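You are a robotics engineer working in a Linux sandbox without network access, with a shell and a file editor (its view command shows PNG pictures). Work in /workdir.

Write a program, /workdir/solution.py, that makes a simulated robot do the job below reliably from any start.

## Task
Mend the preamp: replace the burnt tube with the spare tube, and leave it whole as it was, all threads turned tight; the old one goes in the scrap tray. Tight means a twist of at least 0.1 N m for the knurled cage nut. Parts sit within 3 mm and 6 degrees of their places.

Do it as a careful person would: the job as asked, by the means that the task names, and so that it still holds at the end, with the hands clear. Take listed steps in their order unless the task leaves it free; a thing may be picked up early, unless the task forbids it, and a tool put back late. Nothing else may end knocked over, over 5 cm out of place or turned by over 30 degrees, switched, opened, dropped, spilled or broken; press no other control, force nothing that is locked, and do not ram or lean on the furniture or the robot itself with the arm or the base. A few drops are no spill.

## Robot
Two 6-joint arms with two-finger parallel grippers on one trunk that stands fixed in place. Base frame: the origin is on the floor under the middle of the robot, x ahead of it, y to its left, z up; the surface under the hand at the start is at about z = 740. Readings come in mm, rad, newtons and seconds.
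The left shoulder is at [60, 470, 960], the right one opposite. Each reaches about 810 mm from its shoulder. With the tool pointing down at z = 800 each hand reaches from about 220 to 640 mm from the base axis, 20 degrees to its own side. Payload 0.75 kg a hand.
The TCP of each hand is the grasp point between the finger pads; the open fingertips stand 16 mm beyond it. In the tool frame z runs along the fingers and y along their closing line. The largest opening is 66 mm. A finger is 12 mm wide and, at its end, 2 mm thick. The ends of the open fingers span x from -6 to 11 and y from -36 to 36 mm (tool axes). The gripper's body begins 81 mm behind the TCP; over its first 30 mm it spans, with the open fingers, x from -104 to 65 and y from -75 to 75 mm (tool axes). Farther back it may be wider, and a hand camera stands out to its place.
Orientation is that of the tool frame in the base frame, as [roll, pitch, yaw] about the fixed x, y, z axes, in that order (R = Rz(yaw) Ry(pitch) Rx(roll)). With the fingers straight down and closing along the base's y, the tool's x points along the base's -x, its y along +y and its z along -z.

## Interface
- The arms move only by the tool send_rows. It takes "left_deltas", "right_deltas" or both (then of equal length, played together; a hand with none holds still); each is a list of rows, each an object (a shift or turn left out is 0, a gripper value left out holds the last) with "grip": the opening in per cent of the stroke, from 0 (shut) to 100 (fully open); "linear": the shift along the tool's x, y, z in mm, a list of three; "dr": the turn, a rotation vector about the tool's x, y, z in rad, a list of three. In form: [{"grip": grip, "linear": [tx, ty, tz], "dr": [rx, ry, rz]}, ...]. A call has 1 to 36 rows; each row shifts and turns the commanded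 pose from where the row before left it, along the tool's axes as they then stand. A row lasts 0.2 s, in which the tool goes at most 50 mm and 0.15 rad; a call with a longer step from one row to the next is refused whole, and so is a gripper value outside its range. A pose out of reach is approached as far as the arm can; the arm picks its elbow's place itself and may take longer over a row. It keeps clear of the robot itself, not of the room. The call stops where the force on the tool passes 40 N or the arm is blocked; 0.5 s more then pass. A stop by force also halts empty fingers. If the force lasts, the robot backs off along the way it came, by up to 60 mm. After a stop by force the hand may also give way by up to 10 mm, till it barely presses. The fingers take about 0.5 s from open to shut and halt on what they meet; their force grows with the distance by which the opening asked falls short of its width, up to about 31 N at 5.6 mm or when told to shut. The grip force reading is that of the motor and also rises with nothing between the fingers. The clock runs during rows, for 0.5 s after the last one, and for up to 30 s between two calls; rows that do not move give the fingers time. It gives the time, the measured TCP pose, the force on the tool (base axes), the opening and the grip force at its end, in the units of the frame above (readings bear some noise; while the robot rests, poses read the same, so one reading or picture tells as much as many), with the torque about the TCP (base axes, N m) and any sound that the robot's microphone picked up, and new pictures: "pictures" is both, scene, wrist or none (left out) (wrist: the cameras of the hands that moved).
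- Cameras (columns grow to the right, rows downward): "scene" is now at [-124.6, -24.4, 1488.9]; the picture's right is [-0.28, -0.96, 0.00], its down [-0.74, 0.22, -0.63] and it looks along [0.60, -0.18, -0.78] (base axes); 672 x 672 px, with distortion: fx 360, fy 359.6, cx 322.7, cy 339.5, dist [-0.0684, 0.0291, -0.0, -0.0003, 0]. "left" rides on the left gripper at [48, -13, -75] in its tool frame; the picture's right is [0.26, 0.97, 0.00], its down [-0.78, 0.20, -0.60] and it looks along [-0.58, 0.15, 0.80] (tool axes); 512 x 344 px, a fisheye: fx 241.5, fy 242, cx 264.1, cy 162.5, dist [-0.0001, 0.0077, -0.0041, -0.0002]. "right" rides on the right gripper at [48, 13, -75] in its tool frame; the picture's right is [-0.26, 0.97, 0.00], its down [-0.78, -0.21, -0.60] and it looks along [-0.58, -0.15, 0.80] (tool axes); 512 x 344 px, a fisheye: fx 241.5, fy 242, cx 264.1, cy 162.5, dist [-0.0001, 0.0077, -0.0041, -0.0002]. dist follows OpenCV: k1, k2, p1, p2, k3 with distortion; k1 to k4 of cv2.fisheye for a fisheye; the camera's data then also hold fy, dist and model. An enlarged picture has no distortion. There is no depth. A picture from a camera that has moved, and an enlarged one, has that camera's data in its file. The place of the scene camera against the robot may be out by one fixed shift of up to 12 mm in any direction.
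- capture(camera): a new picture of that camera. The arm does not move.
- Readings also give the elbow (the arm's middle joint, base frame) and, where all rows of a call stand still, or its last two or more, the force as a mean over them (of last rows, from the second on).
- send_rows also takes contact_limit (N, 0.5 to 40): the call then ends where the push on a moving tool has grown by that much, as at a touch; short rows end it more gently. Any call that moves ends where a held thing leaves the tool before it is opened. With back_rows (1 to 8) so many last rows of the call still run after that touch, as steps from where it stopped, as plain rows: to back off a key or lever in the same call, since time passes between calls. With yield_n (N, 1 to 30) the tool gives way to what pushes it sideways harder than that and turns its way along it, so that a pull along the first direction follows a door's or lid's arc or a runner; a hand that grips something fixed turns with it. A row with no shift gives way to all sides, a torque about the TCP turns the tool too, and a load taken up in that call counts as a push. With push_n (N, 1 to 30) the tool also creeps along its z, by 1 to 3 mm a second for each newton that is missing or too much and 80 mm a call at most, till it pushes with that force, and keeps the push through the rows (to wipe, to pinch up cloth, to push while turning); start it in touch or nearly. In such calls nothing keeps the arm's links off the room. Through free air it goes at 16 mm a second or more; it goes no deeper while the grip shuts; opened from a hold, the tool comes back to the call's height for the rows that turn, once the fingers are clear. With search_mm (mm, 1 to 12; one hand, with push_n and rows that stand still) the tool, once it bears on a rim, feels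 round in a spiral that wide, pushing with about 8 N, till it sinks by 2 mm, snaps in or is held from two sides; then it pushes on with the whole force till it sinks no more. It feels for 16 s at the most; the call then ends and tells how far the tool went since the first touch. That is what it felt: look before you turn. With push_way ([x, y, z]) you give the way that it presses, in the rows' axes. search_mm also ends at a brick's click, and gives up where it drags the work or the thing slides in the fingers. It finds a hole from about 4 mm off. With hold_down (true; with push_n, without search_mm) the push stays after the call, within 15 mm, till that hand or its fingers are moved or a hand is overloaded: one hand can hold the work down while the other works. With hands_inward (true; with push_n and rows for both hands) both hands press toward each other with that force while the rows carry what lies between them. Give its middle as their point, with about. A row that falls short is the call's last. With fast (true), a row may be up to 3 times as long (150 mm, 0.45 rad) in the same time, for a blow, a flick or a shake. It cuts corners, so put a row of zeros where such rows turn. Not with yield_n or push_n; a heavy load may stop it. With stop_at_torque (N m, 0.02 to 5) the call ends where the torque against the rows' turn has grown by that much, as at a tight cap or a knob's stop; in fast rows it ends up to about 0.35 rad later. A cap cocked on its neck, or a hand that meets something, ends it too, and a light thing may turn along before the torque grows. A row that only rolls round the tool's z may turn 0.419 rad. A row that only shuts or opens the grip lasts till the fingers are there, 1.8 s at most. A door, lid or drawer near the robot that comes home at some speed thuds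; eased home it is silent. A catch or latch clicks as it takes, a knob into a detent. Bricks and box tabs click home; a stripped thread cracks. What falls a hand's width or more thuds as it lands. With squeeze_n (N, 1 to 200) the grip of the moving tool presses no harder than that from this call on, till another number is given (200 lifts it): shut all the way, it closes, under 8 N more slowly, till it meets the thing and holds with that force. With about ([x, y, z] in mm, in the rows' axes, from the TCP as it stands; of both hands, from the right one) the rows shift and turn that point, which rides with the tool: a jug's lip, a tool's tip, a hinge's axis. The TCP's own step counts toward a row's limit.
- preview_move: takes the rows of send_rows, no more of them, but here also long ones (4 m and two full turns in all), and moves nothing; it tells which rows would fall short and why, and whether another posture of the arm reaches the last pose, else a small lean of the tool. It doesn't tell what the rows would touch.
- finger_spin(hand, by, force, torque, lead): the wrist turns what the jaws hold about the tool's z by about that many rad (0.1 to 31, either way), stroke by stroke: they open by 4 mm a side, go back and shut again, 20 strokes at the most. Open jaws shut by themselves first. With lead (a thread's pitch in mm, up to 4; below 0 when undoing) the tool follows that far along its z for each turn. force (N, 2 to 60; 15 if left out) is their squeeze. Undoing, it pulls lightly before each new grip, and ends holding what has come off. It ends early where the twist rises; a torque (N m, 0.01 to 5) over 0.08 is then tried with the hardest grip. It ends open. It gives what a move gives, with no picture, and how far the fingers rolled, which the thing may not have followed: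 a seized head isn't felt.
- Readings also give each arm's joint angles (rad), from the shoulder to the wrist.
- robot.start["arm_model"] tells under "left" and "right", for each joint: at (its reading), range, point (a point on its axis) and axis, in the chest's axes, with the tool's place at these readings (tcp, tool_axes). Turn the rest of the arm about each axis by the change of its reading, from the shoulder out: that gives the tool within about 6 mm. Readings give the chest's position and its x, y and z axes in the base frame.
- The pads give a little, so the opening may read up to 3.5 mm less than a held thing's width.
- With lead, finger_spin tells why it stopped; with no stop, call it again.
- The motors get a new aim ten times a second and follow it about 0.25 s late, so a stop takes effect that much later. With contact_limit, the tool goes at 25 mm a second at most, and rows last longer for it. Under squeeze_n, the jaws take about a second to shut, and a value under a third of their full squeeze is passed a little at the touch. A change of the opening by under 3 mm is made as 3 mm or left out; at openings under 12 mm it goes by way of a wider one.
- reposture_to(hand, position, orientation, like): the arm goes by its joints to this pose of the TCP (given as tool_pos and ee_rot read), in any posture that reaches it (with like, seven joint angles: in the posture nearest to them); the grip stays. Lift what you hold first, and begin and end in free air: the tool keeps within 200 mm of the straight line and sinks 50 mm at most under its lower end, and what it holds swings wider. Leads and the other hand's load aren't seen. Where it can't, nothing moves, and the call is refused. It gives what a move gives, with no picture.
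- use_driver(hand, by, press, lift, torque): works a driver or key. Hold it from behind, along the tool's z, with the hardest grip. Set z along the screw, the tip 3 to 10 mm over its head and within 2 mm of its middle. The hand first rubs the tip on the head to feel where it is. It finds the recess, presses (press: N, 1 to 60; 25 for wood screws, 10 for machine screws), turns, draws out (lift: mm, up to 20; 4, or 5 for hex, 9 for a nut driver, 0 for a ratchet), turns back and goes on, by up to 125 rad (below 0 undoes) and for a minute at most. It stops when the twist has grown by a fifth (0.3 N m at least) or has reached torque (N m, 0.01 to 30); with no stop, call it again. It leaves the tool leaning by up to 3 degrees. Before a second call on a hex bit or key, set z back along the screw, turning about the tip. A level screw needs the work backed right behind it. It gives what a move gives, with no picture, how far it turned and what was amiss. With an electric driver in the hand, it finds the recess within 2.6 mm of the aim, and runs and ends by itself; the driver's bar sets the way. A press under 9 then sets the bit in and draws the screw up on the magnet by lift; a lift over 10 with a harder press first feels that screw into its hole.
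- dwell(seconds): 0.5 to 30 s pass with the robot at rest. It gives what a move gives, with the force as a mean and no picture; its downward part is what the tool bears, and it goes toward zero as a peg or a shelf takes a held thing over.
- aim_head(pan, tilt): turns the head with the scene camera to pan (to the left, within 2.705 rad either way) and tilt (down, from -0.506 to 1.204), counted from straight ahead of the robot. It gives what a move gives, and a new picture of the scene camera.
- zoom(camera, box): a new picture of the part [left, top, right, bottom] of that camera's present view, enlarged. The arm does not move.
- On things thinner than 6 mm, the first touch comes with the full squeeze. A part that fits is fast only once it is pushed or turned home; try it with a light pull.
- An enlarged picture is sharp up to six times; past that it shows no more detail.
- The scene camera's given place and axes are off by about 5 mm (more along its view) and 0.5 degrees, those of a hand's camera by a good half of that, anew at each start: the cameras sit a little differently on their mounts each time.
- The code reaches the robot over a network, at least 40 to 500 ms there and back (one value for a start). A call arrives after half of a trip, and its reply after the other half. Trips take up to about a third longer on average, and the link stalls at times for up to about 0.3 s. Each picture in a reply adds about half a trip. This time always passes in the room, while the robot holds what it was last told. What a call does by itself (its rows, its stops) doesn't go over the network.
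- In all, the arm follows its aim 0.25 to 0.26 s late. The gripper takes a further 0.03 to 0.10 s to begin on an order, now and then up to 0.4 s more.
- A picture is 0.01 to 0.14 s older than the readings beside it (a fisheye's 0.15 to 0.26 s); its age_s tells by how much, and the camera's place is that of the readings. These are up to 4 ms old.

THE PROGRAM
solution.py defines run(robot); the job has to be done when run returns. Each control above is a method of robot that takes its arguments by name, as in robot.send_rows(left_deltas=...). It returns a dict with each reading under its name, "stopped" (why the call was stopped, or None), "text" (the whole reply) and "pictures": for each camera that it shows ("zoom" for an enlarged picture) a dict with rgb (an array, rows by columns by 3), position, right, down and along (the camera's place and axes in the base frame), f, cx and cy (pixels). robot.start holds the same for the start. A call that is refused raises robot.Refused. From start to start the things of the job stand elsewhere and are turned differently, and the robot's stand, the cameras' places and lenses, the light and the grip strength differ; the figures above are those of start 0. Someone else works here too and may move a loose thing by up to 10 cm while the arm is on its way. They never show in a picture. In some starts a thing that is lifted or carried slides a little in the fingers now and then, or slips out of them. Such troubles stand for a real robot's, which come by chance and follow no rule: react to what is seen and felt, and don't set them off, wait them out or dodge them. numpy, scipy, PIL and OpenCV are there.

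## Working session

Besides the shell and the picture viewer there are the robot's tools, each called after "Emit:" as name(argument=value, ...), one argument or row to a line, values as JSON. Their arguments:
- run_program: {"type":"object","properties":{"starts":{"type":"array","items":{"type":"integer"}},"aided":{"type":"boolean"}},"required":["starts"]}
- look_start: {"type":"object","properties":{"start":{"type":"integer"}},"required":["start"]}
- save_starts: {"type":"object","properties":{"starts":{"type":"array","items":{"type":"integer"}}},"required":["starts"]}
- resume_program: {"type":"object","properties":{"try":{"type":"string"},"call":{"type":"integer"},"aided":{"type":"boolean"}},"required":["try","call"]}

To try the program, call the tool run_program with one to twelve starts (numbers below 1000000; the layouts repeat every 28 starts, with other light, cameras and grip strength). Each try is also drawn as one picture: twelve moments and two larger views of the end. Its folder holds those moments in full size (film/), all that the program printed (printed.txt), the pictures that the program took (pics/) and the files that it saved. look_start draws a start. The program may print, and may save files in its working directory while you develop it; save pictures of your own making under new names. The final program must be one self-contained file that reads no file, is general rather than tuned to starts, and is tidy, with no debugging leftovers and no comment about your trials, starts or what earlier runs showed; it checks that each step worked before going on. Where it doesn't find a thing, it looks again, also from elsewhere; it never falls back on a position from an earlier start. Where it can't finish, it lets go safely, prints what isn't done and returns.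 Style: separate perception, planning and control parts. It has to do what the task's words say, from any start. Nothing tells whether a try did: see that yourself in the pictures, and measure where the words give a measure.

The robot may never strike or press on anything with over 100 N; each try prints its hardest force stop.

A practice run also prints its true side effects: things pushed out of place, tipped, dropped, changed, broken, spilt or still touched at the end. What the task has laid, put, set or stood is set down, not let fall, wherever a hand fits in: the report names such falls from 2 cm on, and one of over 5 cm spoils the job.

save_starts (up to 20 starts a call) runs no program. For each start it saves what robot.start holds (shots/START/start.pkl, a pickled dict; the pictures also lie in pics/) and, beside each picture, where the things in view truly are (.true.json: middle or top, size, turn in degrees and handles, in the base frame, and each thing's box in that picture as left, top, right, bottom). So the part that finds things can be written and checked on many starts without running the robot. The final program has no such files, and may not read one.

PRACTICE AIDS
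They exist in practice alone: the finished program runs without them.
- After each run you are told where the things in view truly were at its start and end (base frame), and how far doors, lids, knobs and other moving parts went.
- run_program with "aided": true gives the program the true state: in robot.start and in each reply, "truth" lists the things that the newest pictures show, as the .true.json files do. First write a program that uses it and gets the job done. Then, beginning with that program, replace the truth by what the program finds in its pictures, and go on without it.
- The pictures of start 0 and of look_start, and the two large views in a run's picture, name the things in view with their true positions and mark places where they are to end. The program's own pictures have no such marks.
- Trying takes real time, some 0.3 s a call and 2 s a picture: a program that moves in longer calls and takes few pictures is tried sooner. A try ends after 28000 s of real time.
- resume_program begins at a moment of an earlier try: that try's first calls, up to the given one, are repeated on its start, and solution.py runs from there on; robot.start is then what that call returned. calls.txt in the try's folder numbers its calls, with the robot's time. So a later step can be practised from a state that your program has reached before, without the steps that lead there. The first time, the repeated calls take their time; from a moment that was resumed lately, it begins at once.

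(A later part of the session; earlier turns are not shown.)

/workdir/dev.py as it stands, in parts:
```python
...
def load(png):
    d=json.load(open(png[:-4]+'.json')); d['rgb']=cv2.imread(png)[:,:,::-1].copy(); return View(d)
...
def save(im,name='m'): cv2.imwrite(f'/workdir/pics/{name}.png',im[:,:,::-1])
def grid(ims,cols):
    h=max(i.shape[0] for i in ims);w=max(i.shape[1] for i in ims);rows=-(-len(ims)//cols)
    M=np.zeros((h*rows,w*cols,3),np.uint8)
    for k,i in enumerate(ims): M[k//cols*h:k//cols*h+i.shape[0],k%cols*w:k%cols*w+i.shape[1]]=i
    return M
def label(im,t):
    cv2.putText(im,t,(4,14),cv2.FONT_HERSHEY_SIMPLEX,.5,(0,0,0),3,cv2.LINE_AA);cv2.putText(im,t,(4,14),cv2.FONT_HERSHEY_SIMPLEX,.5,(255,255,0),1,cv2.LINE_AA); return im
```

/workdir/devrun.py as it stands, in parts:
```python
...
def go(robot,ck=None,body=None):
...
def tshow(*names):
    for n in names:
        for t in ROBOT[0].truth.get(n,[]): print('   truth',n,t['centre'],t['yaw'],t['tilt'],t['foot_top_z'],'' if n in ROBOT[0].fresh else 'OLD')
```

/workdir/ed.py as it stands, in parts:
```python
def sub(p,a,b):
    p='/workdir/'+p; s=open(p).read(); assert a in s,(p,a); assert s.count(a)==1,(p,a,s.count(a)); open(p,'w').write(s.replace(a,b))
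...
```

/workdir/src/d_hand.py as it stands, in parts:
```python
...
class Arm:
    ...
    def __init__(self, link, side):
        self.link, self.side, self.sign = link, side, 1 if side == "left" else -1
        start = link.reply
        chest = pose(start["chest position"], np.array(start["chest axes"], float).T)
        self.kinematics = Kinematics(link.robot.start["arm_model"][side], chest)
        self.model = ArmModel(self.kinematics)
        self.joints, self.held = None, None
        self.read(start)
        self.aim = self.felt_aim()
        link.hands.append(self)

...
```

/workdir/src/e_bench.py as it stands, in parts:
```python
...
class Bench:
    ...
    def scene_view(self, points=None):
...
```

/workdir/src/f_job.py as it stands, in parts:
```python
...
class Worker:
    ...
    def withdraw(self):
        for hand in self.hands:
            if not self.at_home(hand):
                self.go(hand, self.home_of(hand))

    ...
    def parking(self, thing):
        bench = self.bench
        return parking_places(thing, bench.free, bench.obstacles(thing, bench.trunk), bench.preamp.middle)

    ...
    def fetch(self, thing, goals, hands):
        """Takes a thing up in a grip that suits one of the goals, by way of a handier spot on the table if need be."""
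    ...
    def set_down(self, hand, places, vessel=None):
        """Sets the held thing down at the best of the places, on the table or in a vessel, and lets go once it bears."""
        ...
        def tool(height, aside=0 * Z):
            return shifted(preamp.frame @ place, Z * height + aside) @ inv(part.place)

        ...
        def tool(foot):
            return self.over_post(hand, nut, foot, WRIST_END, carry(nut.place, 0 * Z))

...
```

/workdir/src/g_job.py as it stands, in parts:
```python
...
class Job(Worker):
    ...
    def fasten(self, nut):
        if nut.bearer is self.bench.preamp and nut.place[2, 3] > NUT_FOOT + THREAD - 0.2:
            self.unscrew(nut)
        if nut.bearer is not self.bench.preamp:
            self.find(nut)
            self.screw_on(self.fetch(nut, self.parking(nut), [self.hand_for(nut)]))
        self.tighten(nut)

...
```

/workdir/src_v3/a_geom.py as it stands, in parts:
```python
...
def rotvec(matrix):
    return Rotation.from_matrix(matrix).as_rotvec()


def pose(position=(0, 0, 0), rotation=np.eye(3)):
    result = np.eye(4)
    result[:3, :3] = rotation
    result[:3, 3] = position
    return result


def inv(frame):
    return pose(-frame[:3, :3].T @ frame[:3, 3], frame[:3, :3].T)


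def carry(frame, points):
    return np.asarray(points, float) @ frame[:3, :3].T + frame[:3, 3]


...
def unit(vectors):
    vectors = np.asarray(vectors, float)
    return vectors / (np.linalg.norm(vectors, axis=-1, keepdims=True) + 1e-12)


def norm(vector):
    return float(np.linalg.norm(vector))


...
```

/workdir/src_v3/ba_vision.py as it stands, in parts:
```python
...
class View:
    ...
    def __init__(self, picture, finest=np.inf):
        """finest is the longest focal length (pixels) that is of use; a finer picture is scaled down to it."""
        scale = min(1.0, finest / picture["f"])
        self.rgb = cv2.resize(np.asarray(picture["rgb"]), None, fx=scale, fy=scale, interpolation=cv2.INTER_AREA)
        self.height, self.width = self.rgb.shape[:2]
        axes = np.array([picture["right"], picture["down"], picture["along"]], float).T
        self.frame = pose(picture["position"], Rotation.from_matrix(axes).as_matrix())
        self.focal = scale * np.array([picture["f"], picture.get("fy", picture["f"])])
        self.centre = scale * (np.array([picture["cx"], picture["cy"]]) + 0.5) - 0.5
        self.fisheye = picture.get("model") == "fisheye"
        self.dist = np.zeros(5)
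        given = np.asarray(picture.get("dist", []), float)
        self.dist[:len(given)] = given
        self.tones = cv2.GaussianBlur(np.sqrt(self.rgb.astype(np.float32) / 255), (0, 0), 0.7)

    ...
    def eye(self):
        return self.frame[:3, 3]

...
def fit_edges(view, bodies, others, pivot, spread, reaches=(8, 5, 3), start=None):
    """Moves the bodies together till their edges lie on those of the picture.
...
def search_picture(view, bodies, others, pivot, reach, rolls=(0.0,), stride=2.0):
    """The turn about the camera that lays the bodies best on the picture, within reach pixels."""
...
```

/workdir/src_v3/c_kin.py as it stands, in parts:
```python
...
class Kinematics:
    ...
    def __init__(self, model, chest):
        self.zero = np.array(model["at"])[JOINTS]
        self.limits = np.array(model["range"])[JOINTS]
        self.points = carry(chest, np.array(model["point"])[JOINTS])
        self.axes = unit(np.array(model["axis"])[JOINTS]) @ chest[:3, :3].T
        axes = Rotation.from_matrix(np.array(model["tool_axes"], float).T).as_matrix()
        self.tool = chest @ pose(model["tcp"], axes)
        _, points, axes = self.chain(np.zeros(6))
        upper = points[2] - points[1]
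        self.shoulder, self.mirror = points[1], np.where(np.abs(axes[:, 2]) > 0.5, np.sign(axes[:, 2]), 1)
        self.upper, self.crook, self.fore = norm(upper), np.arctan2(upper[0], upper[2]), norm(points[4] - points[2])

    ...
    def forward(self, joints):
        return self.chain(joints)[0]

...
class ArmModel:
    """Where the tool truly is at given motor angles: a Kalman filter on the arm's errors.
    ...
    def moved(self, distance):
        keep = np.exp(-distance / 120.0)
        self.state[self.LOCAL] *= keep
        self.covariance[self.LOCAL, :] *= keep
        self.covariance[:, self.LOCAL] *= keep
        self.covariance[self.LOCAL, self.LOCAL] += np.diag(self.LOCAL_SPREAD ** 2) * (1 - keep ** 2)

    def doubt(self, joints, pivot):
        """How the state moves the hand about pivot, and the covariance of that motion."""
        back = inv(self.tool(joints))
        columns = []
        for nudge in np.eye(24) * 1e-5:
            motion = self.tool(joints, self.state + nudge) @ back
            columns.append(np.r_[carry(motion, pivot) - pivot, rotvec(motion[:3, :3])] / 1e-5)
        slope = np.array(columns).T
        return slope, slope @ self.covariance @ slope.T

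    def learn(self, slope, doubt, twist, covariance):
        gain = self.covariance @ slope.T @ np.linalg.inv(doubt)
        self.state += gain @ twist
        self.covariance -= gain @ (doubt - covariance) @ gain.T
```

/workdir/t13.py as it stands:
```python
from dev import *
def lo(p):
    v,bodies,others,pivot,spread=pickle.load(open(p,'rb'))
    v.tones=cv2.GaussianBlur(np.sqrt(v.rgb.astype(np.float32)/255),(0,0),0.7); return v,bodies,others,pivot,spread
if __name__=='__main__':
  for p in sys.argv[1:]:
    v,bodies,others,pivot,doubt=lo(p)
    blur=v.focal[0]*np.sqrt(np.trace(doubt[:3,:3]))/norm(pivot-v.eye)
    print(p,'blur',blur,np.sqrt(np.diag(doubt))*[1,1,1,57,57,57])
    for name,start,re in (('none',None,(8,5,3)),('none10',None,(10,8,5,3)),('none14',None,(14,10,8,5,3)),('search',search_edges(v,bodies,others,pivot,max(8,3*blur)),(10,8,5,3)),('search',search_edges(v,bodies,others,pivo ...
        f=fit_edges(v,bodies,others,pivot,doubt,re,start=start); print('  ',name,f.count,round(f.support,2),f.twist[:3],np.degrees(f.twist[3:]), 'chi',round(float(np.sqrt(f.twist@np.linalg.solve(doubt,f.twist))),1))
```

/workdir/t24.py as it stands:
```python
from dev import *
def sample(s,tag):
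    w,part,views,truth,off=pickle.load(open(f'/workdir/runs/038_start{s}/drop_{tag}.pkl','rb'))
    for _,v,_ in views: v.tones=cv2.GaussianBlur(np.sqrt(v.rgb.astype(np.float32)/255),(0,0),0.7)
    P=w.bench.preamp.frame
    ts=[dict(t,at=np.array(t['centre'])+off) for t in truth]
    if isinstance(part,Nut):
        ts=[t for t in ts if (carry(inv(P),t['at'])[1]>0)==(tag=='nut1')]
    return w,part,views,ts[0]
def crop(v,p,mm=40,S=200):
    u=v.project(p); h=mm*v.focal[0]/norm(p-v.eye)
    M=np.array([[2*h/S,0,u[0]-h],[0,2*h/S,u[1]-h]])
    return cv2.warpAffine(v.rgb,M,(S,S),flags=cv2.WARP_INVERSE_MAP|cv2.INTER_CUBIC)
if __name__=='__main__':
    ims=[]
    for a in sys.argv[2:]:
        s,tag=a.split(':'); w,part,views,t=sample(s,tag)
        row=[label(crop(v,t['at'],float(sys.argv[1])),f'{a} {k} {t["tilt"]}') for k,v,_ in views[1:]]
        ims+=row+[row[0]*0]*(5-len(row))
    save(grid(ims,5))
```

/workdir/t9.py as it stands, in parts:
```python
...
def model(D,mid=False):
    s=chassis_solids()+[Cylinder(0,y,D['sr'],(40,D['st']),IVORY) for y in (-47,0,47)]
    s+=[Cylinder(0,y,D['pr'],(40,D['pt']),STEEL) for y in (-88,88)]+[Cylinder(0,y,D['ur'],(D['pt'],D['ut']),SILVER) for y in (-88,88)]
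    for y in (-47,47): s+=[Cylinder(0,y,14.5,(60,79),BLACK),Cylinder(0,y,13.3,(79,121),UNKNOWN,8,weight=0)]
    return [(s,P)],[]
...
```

```bash
cd /workdir && cat > t28.py <<'E'
from dev import *
for run,side in (('038_start67','left'),('038_start57','left'),('035_start8','left')):
    K,out=pickle.load(open(f'/tmp/g_{run}_{side}.pkl','rb')); P=out[0][4]; print(run)
    for n,q,rel,g,_ in out[:14]:
        t=P@rel; fk=K.forward(q); M=t@inv(fk)
        rad=unit((fk[:3,3]-K.shoulder)*[1,1,0]); A=np.array([rad,np.cross(Z,rad),Z])
        p=np.r_[fk[:2,3],875]
        print(n,q,'pos',fk[:3,3].round(),'err@cage(rad,tan,z)',(A@(carry(M,p)-p)).round(1),'rot',(1000*A@rotvec(M[:3,:3])).round(),'lean',(1000*A[:2]@fk[:3,2]).round())
E
python t28.py
```

```text
038_start67
25 [1.   0.37 1.21 0.01 1.55 1.  ] pos [ 312.   77. 1016.] err@cage(rad,tan,z) [ -2.6 -11.1   1.6] rot [ -5. -30.  -1.] lean [15. -5.]
28 [ 0.98  0.41  1.27 -0.    1.49 -0.06] pos [318.  82. 979.] err@cage(rad,tan,z) [ -4.4 -10.    0.5] rot [-10. -40.  -0.] lean [-31.   2.]
126 [ 0.89  0.49  1.26  0.    1.43 -2.8 ] pos [360.  95. 944.] err@cage(rad,tan,z) [-5.5 -6.6  1.1] rot [-15. -25.   1.] lean [-41.  -2.]
129 [ 0.9   0.51  1.33 -0.    1.35 -2.79] pos [359.  96. 916.] err@cage(rad,tan,z) [-6.  -5.8  1.3] rot [-18. -19.   2.] lean [-41.   1.]
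038_start57
26 [0.85 0.35 1.24 0.01 1.54 0.85] pos [ 363.  123. 1016.] err@cage(rad,tan,z) [-0.8 -7.   1.3] rot [-18. -29.  54.] lean [13. -7.]
29 [ 0.84  0.38  1.31 -0.02  1.48 -0.26] pos [368. 130. 978.] err@cage(rad,tan,z) [-2.6 -6.3  0.2] rot [-17. -38.  59.] lean [-31.  18.]
139 [ 0.75  0.43  1.35 -0.    1.41 -2.79] pos [399. 155. 946.] err@cage(rad,tan,z) [-3.1 -1.8  0.9] rot [-14. -28.  59.] lean [-46.   3.]
142 [ 0.75  0.48  1.37 -0.02  1.33 -2.8 ] pos [410. 152. 918.] err@cage(rad,tan,z) [-3.5 -1.   0.6] rot [-20. -23.  62.] lean [-34.  18.]
148 [ 0.75  0.49  1.43 -0.02  1.23 -2.79] pos [408. 151. 892.] err@cage(rad,tan,z) [-3.8 -0.5  0.6] rot [-24. -17.  68.] lean [-19.  16.]
155 [ 0.75  0.49  1.43 -0.01  1.24 -2.79] pos [406. 151. 892.] err@cage(rad,tan,z) [-3.9 -0.6  0.6] rot [-26. -15.  70.] lean [-25.   9.]
162 [ 0.74  0.49  1.44 -0.    1.23 -2.79] pos [407. 151. 893.] err@cage(rad,tan,z) [-4.  -0.6  0.4] rot [-25. -18.  72.] lean [-16.   3.]
167 [ 0.74  0.49  1.44  0.    1.23 -2.79] pos [407. 151. 893.] err@cage(rad,tan,z) [-4.1 -0.7  0.6] rot [-24. -19.  72.] lean [-13.  -3.]
173 [ 0.75  0.48  1.45 -0.02  1.22 -2.79] pos [407. 151. 893.] err@cage(rad,tan,z) [-3.9 -1.1  0.6] rot [-26. -18.  74.] lean [-8. 19.]
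178 [ 0.75  0.48  1.45 -0.01  1.23 -2.79] pos [406. 152. 894.] err@cage(rad,tan,z) [-4.  -1.2  0.5] rot [-25. -19.  74.] lean [-13.  12.]
216 [0.77 0.49 1.3  0.27 1.15 2.18] pos [404.  68. 942.] err@cage(rad,tan,z) [-1.4 -1.5  2.7] rot [-24. -21.  73.] lean [ 223. -222.]
219 [0.77 0.52 1.34 0.29 1.08 2.16] pos [407.  67. 915.] err@cage(rad,tan,z) [-1.6 -0.2  2.5] rot [-18. -17.  73.] lean [ 230. -227.]
259 [0.77 0.49 1.27 0.27 1.19 2.2 ] pos [406.  68. 953.] err@cage(rad,tan,z) [-2.9 -1.   3.2] rot [-21. -42.  84.] lean [ 223. -224.]
035_start8
23 [0.7  0.34 1.24 0.01 1.54 0.71] pos [ 410.  172. 1019.] err@cage(rad,tan,z) [-9.2 -7.6  0.1] rot [-10.  -1.  32.] lean [17. -6.]
26 [ 0.69  0.37  1.34 -0.01  1.44 -0.39] pos [416. 178. 978.] err@cage(rad,tan,z) [-7.3 -8.3 -1.6] rot [-11.  -6.  37.] lean [-0. 13.]
45 [ 0.85  0.83  0.67 -0.01  1.47 -2.81] pos [455.  26. 945.] err@cage(rad,tan,z) [-9.8 -8.9  0.6] rot [-17.  -6.  34.] lean [175.   6.]
48 [ 0.84  0.88  0.67  0.    1.44 -2.81] pos [460.  25. 916.] err@cage(rad,tan,z) [-9.8 -8.2  0.2] rot [-14.  -3.  30.] lean [151.  -4.]
120 [ 0.61  0.47  1.28 -0.01  1.4  -2.81] pos [457. 197. 944.] err@cage(rad,tan,z) [-10.2  -7.1   0. ] rot [-5. -6. 52.] lean [-12.   9.]
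123 [ 0.6   0.49  1.35 -0.01  1.31 -2.81] pos [458. 198. 916.] err@cage(rad,tan,z) [-10.   -6.7  -0.4] rot [-15.   1.  57.] lean [-8.  6.]
130 [ 0.6   0.51  1.4  -0.    1.22 -2.8 ] pos [459. 198. 891.] err@cage(rad,tan,z) [-10.1  -6.5  -0.7] rot [-18.   3.  61.] lean [4. 3.]
135 [ 0.6   0.51  1.4   0.    1.22 -2.8 ] pos [458. 198. 891.] err@cage(rad,tan,z) [-10.2  -6.4  -0.7] rot [-18.   2.  62.] lean [ 5. -0.]
143 [ 0.6   0.5   1.41 -0.01  1.22 -2.8 ] pos [458. 198. 895.] err@cage(rad,tan,z) [-10.3  -6.5  -0.9] rot [-17.  -0.  64.] lean [14.  8.]
148 [ 0.6   0.5   1.41 -0.    1.22 -2.8 ] pos [458. 199. 895.] err@cage(rad,tan,z) [-10.3  -6.9  -0.9] rot [-17.  -0.  64.] lean [15.  4.]
159 [ 0.6   0.51  1.39 -0.01  1.23 -2.81] pos [459. 197. 896.] err@cage(rad,tan,z) [-10.3  -6.9  -0.7] rot [-17.  -1.  65.] lean [10.  5.]
165 [ 0.6   0.51  1.39 -0.01  1.24 -2.81] pos [458. 199. 895.] err@cage(rad,tan,z) [-10.3  -6.9  -0.6] rot [-15.  -2.  65.] lean [-0.  7.]
192 [0.63 0.51 1.25 0.3  1.19 2.05] pos [459. 114. 946.] err@cage(rad,tan,z) [-7.9 -5.9  0.5] rot [-26.   0.  57.] lean [ 219. -249.]
195 [0.63 0.53 1.32 0.3  1.11 2.03] pos [455. 114. 917.] err@cage(rad,tan,z) [-7.3 -5.5  0.1] rot [-16.   4.  55.] lean [ 214. -247.]
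```

```bash
cd /workdir && cat > t29.py <<'E'
from t13 import *
run='038_start67'
K,out=pickle.load(open(f'/tmp/g_{run}_left.pkl','rb'))
w=pickle.load(open(f'runs/{run}/drop_nut0.pkl','rb'))[0]; h=w.hands[0]; M=ArmModel(K); q0=None
for n,q,rel,g,P in out:
    v,bodies,others,pivot,doubt=lo(f'runs/{run}/fit{n:03}.pkl')
    if q0 is not None: M.moved(norm((q-q0)*[500,500,330,200,200,100]))
    q0=q
    print(n,'logged eye',v.eye,'replayed',(M.tool(q)@h.mount)[:3,3],'true',(P@rel@h.mount)[:3,3])
    v.frame=M.tool(q)@h.mount
    slope,d=M.doubt(q,pivot)
    f=fit_edges(v,bodies,others,pivot,d,(12,8,5,3),start=search_picture(v,bodies,others,pivot,50,(-.07,-.035,0,.035,.07)))
    print('   twist',f.twist,f.support,np.sqrt(np.diag(f.covariance)))
    M.learn(slope,d,-f.twist,f.covariance)
    print('   after',(M.tool(q)@h.mount)[:3,3],'wanted',(inv(f.motion)@v.frame)[:3,3])
    np.set_printoptions(precision=3); print('   ',M.state); np.set_printoptions(precision=2)
E
python t29.py
```

```text
25 logged eye [ 259.61   65.12 1085.66] replayed [ 259.91   65.3  1085.88] true [ 245.95   68.41 1095.88]
   twist [  7.36   9.56 -14.74   0.05   0.03   0.  ] 0.739238429878023 [0.43 0.32 0.77 0.01 0.01 0.  ]
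   after [ 252.33   59.04 1096.08] wanted [ 245.76   69.12 1095.72]
    [ 0.003 -0.011 -0.013  0.005 -0.026  0.002  0.002  0.001  0.01  -7.351 -2.384  0.021  0.001 -0.006 -0.019  0.001 -0.    -0.    -0.047 -0.015  0.004 -0.    -0.     0.   ]
28 logged eye [ 275.35  112.42 1059.11] replayed [ 275.31  111.16 1058.84] true [ 268.71  123.7  1057.51]
   twist [  5.21 -10.26   2.74   0.    -0.    -0.  ] 0.7565621421542159 [0.46 0.29 0.77 0.   0.01 0.  ]
   after [ 259.96  136.38 1056.02] wanted [ 270.66  121.8  1056.12]
    [  0.012  -0.015   0.002   0.009  -0.045   0.01    0.001   0.002   0.007 -16.591  24.166   0.948   1.012  -0.43   -0.006   0.003   0.005  -0.     -1.354   0.303  -1.14
   0.003  -0.001   0.001]
126 logged eye [ 399.21   87.58 1023.07] replayed [ 393.4    93.5  1022.46] true [ 403.66   81.46 1023.04]
   twist [-6.63 10.66 -1.18 -0.   -0.    0.  ] 0.7420381097091231 [0.44 0.25 0.44 0.   0.01 0.  ]
   after [ 399.36   92.85 1023.73] wanted [ 400.37   82.63 1023.62]
    [  0.013  -0.014  -0.007   0.01   -0.035   0.01    0.002   0.002   0.008 -13.403  24.21   -0.211   1.697  -0.295   0.015   0.004   0.006  -0.      2.214   0.57    0.901
  -0.     -0.001  -0.   ]
129 logged eye [399.55  89.82 995.76] replayed [397.97  93.67 995.53] true [403.62  82.22 994.87]
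   twist [-3.01  9.63 -1.55 -0.   -0.   -0.  ] 0.6055061922224916 [0.35 0.22 0.38 0.   0.01 0.  ]
   after [401.05  94.65 997.24] wanted [401.63  83.58 997.07]
    [  0.016  -0.009  -0.023   0.011  -0.02    0.014   0.002   0.001   0.009 -12.436  27.346  -1.826   1.937  -0.221   0.115   0.004   0.005  -0.      3.882   1.126   2.355
  -0.     -0.     -0.   ]
```

```bash
cd /workdir && cat > t30.py <<'E'
from dev import *
for f in sorted(glob.glob('runs/03[58]_*/ck_002.pkl')):
    w=pickle.load(open(f,'rb'))[1]; R=w.hands[0].kinematics.tool[:3,:3]
    print(f[5:16],f'{np.abs(R@R.T-np.eye(3)).max():.1e}',end=' | ')
E
python t30.py
python - <<'E'
import sys; sys.path.insert(0,'/workdir')
from ed import *
sub('/workdir/src/d_hand.py','''        chest = pose(start["chest position"], np.array(start["chest axes"], float).T)''','''        chest = pose(start["chest position"], from_axes(start["chest axes"]))''')
sub('/workdir/src/c_kin.py','''        axes = Rotation.from_matrix(np.array(model["tool_axes"], float).T).as_matrix()
        self.tool = chest @ pose(model["tcp"], axes)''','''        self.tool = chest @ pose(model["tcp"], from_axes(model["tool_axes"]))''')
sub('/workdir/src/ba_vision.py','''        axes = np.array([picture["right"], picture["down"], picture["along"]], float).T
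        self.frame = pose(picture["position"], Rotation.from_matrix(axes).as_matrix())''','''        self.frame = pose(picture["position"], from_axes([picture["right"], picture["down"], picture["along"]]))''')
sub('/workdir/src/a_geom.py','''def pose(position''','''def from_axes(axes):
    """The exact rotation nearest to three axes that are given in rounded figures."""
    return Rotation.from_matrix(np.array(axes, float).T).as_matrix()


def pose(position''')
sub('/workdir/src/c_kin.py','''        back = inv(self.tool(joints))''','''        back = np.linalg.inv(self.tool(joints))''')
E
python t29.py
```

```text
035_start0/ 2.2e-16 | 035_start11 4.4e-16 | 035_start2/ 2.2e-16 | 035_start35 3.3e-16 | 035_start37 1.6e-07 | 035_start38 1.6e-07 | 035_start39 2.2e-16 | 035_start40 2.2e-16 | 035_start41 2.2e-16 | 035_start8/ 1.6e-07 | 038_start56 2.2e-16 | 038_start57 1.6e-07 | 038_start58 4.4e-16 | 038_start59 2.2e-16 | 038_start60 3.3e-16 | 038_start61 2.2e-16 | 038_start62 4.4e-16 | 038_start63 2.2e-16 | 038_start64 1.1e-16 | 038_start65 2.2e-16 | 038_start66 8.6e-19 | 038_start67 1.6e-07 | 25 logged eye [ 259.61   65.12 1085.66] replayed [ 259.91   65.3  1085.88] true [ 245.95   68.41 1095.88]
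   twist [  7.36   9.56 -14.74   0.05   0.03   0.  ] 0.739238429878023 [0.43 0.32 0.77 0.01 0.01 0.  ]
   after [ 252.33   59.04 1096.08] wanted [ 245.76   69.12 1095.72]
    [ 0.003 -0.011 -0.013  0.005 -0.026  0.002  0.002  0.001  0.01  -7.351 -2.384  0.021  0.001 -0.006 -0.019  0.001 -0.    -0.    -0.047 -0.015  0.004 -0.    -0.     0.   ]
28 logged eye [ 275.35  112.42 1059.11] replayed [ 275.31  111.16 1058.84] true [ 268.71  123.7  1057.51]
   twist [  5.21 -10.26   2.74   0.    -0.    -0.  ] 0.7565621421542159 [0.46 0.29 0.77 0.   0.01 0.  ]
   after [ 259.96  136.38 1056.02] wanted [ 270.66  121.8  1056.12]
    [  0.012  -0.015   0.002   0.009  -0.045   0.01    0.001   0.002   0.007 -16.591  24.166   0.948   1.012  -0.43   -0.006   0.003   0.005  -0.     -1.354   0.303  -1.14
   0.003  -0.001   0.001]
126 logged eye [ 399.21   87.58 1023.07] replayed [ 393.4    93.5  1022.46] true [ 403.66   81.46 1023.04]
   twist [-6.63 10.66 -1.18 -0.   -0.    0.  ] 0.7420381097091231 [0.44 0.25 0.44 0.   0.01 0.  ]
   after [ 399.36   92.85 1023.73] wanted [ 400.37   82.63 1023.62]
    [  0.013  -0.014  -0.007   0.01   -0.035   0.01    0.002   0.002   0.008 -13.403  24.21   -0.211   1.697  -0.295   0.015   0.004   0.006  -0.      2.214   0.57    0.901
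  -0.     -0.001  -0.   ]
129 logged eye [399.55  89.82 995.76] replayed [397.97  93.67 995.53] true [403.62  82.22 994.87]
   twist [-3.01  9.63 -1.55 -0.   -0.   -0.  ] 0.6055061922224916 [0.35 0.22 0.38 0.   0.01 0.  ]
   after [401.05  94.65 997.24] wanted [401.63  83.58 997.07]
    [  0.016  -0.009  -0.023   0.011  -0.02    0.014   0.002   0.001   0.009 -12.436  27.346  -1.826   1.937  -0.221   0.115   0.004   0.005  -0.      3.882   1.126   2.355
  -0.     -0.     -0.   ]Traceback (most recent call last):
  File "<stdin>", line 3, in <module>
  File "/workdir/ed.py", line 2, in sub
    p='/workdir/'+p; s=open(p).read(); assert a in s,(p,a); assert s.count(a)==1,(p,a,s.count(a)); open(p,'w').write(s.replace(a,b))
                       ~~~~^^^
FileNotFoundError: [Errno 2] No such file or directory: '/workdir//workdir/src/d_hand.py'
```

```bash
cd /workdir && cat ed.py && python - <<'E'
from ed import *
sub('src/d_hand.py','''        chest = pose(start["chest position"], np.array(start["chest axes"], float).T)''','''        chest = pose(start["chest position"], from_axes(start["chest axes"]))''')
sub('src/c_kin.py','''        axes = Rotation.from_matrix(np.array(model["tool_axes"], float).T).as_matrix()
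        self.tool = chest @ pose(model["tcp"], axes)''','''        self.tool = chest @ pose(model["tcp"], from_axes(model["tool_axes"]))''')
sub('src/ba_vision.py','''        axes = np.array([picture["right"], picture["down"], picture["along"]], float).T
        self.frame = pose(picture["position"], Rotation.from_matrix(axes).as_matrix())''','''        self.frame = pose(picture["position"], from_axes([picture["right"], picture["down"], picture["along"]]))''')
sub('src/a_geom.py','''def pose(position''','''def from_axes(axes):
    """The exact rotation nearest to three axes that are given in rounded figures."""
    return Rotation.from_matrix(np.array(axes, float).T).as_matrix()


def pose(position''')
sub('src/c_kin.py','''        back = inv(self.tool(joints))''','''        back = np.linalg.inv(self.tool(joints))''')
E
python t29.py | grep -v '^    \[\|^  *-\?0\.'
```

```text
def sub(p,a,b):
    p='/workdir/'+p; s=open(p).read(); assert a in s,(p,a); assert s.count(a)==1,(p,a,s.count(a)); open(p,'w').write(s.replace(a,b))
def between(p,a,b,new):
    p='/workdir/'+p; s=open(p).read(); i=s.index(a); j=s.index(b,i) if b else len(s); open(p,'w').write(s[:i]+new+s[j:])
25 logged eye [ 259.61   65.12 1085.66] replayed [ 259.91   65.3  1085.88] true [ 245.95   68.41 1095.88]
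   twist [  7.35   9.53 -14.75   0.05   0.02   0.  ] 0.7357150956550146 [0.43 0.32 0.77 0.01 0.01 0.  ]
   after [ 246.62   68.14 1096.31] wanted [ 246.42   68.65 1096.08]
28 logged eye [ 275.35  112.42 1059.11] replayed [ 269.67  120.21 1059.2 ] true [ 268.71  123.7  1057.51]
   twist [-0.04 -1.15  0.29  0.01  0.   -0.  ] 0.7474252351727033 [0.46 0.29 0.81 0.   0.01 0.  ]
   after [ 269.24  123.11 1057.95] wanted [ 269.24  123.11 1057.93]
126 logged eye [ 399.21   87.58 1023.07] replayed [ 400.76   80.44 1023.04] true [ 403.66   81.46 1023.04]
   twist [-0.64 -1.76 -0.26 -0.   -0.    0.  ] 0.7887198542795473 [0.44 0.22 0.41 0.01 0.01 0.  ]
   after [ 402.14   82.02 1023.17] wanted [ 402.14   82.01 1023.17]
129 logged eye [399.55  89.82 995.76] replayed [401.16  82.85 995.13] true [403.62  82.22 994.87]
   twist [-0.29 -0.22  0.03 -0.   -0.   -0.  ] 0.7261970577775622 [0.35 0.19 0.36 0.   0.01 0.  ]
   after [402.23  82.76 994.98] wanted [402.23  82.76 994.98]
```

```bash
cd /workdir && for s in $(seq 56 67); do echo "== $s"; grep -B1 -E '^DROP' runs/038_start$s/log.txt | grep -v '^--' | sed -E 's/^ +(#[0-9]+) .*/\1/' | tr '\n' ' ' | sed 's/DROP//g; s/\.0//g; s/#/\n#/g' | cut -c1-130; echo; done | grep -v '^$'
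```

```text
== 56
#141  nut0 [([0, 88, 141], -90, 0), ([22, -67, 141], -82, 180)] 
#237  nut1 [([0, 88, 146], -11, 0), ([22, -67, 141], -82, 180)] 
#276  cage [([-2, 1, 111], -89, 7)] 
== 57
#135  nut0 [([1, 89, 141], -90, 0), ([1, -87, 146], -5, 0)] 
#212  nut1 [([-1, 92, 146], 11, 0), ([-0, -84, 146], -5, 0)] 
#249  cage [([-2, 2, 112], -91, 3)] 
== 58
#117  nut0 [([-0, 88, 141], -90, 0), ([15, -61, 141], -77, 180)] 
#192  nut1 [([11, 87, 145], 67, 90), ([14, -60, 141], -78, 180)] 
#229  cage [([1, 1, 101], -90, 0)] 
#295  bar [([-82, 3, 4], -102, 0)] 
#334  tube [([-167, 158, 14], 134, 93)] 
== 59
#125  nut0 [([0, 88, 141], -90, 0), ([13, -76, 145], -47, 90)] 
#200  nut1 [([17, 75, 145], 57, 90), ([14, -75, 145], -47, 90)] 
#236  cage [([-0, -0, 101], -90, 0)] 
#301  bar [([0, -0, 128], -90, 0)] 
#365  tube [([10, 13, 93], -79, 27)] 
== 60
#120  nut0 [([-0, 88, 141], -90, 0), ([26, -60, 141], -81, 180)] 
#199  nut1 [([15, 61, 141], 41, 180), ([27, -60, 141], -81, 180)] 
#239  cage [([1, -0, 101], -90, 0)] 
#302  bar [([46, 1, 62], -91, 90)] 
#339  tube [([-2, 11, 94], -93, 20)] 
== 61
== 62
#124  nut0 [([1, 88, 141], -90, 0), ([10, -82, 145], -57, 90)] 
#207  nut1 [([7, 70, 145], 52, 92), ([10, -82, 145], -57, 90)] 
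#245  cage [([-0, 1, 101], -90, 0)] 
#311  bar [([-0, -1, 128], -90, 0)] 
#380  tube [([-93, -13, 14], 29, 93)] 
== 63
#127  nut0 [([0, 88, 141], -90, 0), ([21, -66, 141], -79, 180)] 
#205  nut1 [([-1, 88, 146], -4, 0), ([21, -66, 141], -79, 180)] 
#241  cage [([-2, -2, 112], -90, 8)] 
== 64
#127  nut0 [([2, 88, 141], -90, 0), ([19, -140, 10], -73, 90)] 
#208  nut1 [([9, 89, 146], -3, 33), ([22, -140, 10], -73, 90)] 
#244  cage [([0, 0, 101], -91, 0)] 
#309  bar [([0, -0, 128], -90, 0)] 
#379  tube [([1, -0, 91], -94, 0)] 
== 65
#152  nut0 [([2, 88, 141], -90, 0), ([33, -205, 6], 174, 180)] 
#226  nut1 [([11, 80, 145], 52, 90), ([37, -205, 6], 174, 180)] 
== 66
#125  nut0 [([-0, 88, 141], -90, 0), ([23, -62, 141], -68, 180)] 
#197  nut1 [([47, 62, 56], 103, 0), ([22, -62, 141], -68, 180)] 
#234  cage [([-4, 0, 111], -90, 6)] 
#301  bar [([-119, -2, 4], -91, 180)] 
#339  tube [([-77, -18, 14], 10, 93)] 
== 67
#122  nut0 [([0, 87, 141], -90, 0), ([21, -64, 141], -75, 180)] 
```

```bash
cd /workdir && cat > solution.py <<'E'
import sys; sys.path.insert(0,'/workdir')
from devrun import *
import devrun
w,part,views,truth,off=pickle.load(open('/workdir/runs/038_start58/drop_nut0.pkl','rb'))
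pickle.dump((117,w,off),open('/workdir/runs/038_start58/ck_drop.pkl','wb'))
def body(robot,w):
    b=w.bench; nut=b.nuts[0]
    nut.bearer=b.preamp; nut.place=pose((15,-61,135)); nut.rise=45
    places=w.parking(nut)
    w.set_down(w.fetch(nut,places,w.hands),places); tshow('knurled cage nut')
    w.fasten(nut); tshow('knurled cage nut')
    w.withdraw(); b.scene_view(); tshow('knurled cage nut')
def run(robot): go(robot,'038_start58/ck_drop.pkl',body)
E
```

```text
(no output)
```

Emit:
resume_program(
  try="038_start58",
  call=117,
  aided=true,
)

```text
start 58: the program ran to its end; ended at 203 s after 0 calls; force stops 0; side effects: none; picture: runs/039_start58/film.png
truly, at the start (base frame, mm): clamp bar middle [457.0, 60.0, 868.0], turned -90.0 degrees; tube cage middle [457.0, 60.0, 841.0], turned -90.0 degrees; left tube middle [457.0, 107.0, 830.0], turned -90.0 degrees; spare tube middle [441.0, 367.0, 754.0], turned 161.0 degrees; right tube middle [457.0, 13.0, 830.0], turned -90.0 degrees; knurled cage nut middle [457.0, 148.0, 881.0], turned -90.0 degrees; knurled cage nut middle [457.0, -28.0, 881.0], turned -90.0 degrees; burnt tube middle [457.0, 60.0, 830.0], turned -90.0 degrees; scrap tray top [490.0, -153.0, 744.0], turned -123.0 degrees; tube stand middle [424.0, 235.0, 749.0], turned -60.0 degrees; tube preamp middle [495.0, 60.0, 811.0], turned -90.0 degrees; scrap tray middle [490.0, -153.0, 753.0], turned -123.0 degrees
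truly, at the end (base frame, mm): clamp bar middle [457.0, 60.0, 868.0], turned -90.0 degrees; tube cage middle [457.0, 60.0, 841.0], turned -90.0 degrees; left tube middle [457.0, 107.0, 830.0], turned -90.0 degrees; spare tube middle [441.0, 367.0, 754.0], turned 161.0 degrees; right tube middle [457.0, 13.0, 830.0], turned -90.0 degrees; knurled cage nut middle [457.0, 148.0, 881.0], turned -90.0 degrees; knurled cage nut middle [471.0, -1.0, 881.0], turned -77.0 degrees; burnt tube middle [457.0, 60.0, 830.0], turned -90.0 degrees; scrap tray top [490.0, -153.0, 744.0], turned -123.0 degrees; purple t-shirt middle [492.0, 734.0, 766.0], its own corners (two of the hem, then the upper outer ends) [[510.0, 726.0, 741.0], [476.0, 785.0, 741.0], [454.0, 821.0, 745.0], [558.0, 661.0, 741.0]], the middle of its top edge [492.0, 849.0, 741.0], 24% lying open
CRASH Traceback (most recent call last):
  File "/workdir/devrun.py", line 111, in go
    if body: body(robot,w)
             ~~~~^^^^^^^^^
  File "solution.py", line 10, in body
    w.set_down(w.fetch(nut,places,w.hands),places); tshow('knurled cage nut')
               ~~~~~~~^^^^^^^^^^^^^^^^^^^^
  File "/workdir/src/f_job.py", line 179, in fetch
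    raise Setback(f"no hand can carry the {thing.name}")
dev.Setback: no hand can carry the right nut


LEFT 10
```

```bash
cd /workdir && cat > t31.py <<'E'
from t24 import *
ims=[]
for a,mm in (('58:bar',110),('66:bar',110),('60:bar',110),('59:tube',70),('56:cage',130)):
    s,tag=a.split(':'); w,part,views,t=sample(s,tag)
    row=[label(crop(v,t['at'],mm,250),f'{a} {k} {t["tilt"]}') for k,v,_ in views[1:]]
    ims+=row+[row[0]*0]*(5-len(row))
save(grid(ims,5))
E
python t31.py
```

```text
(no output)
```

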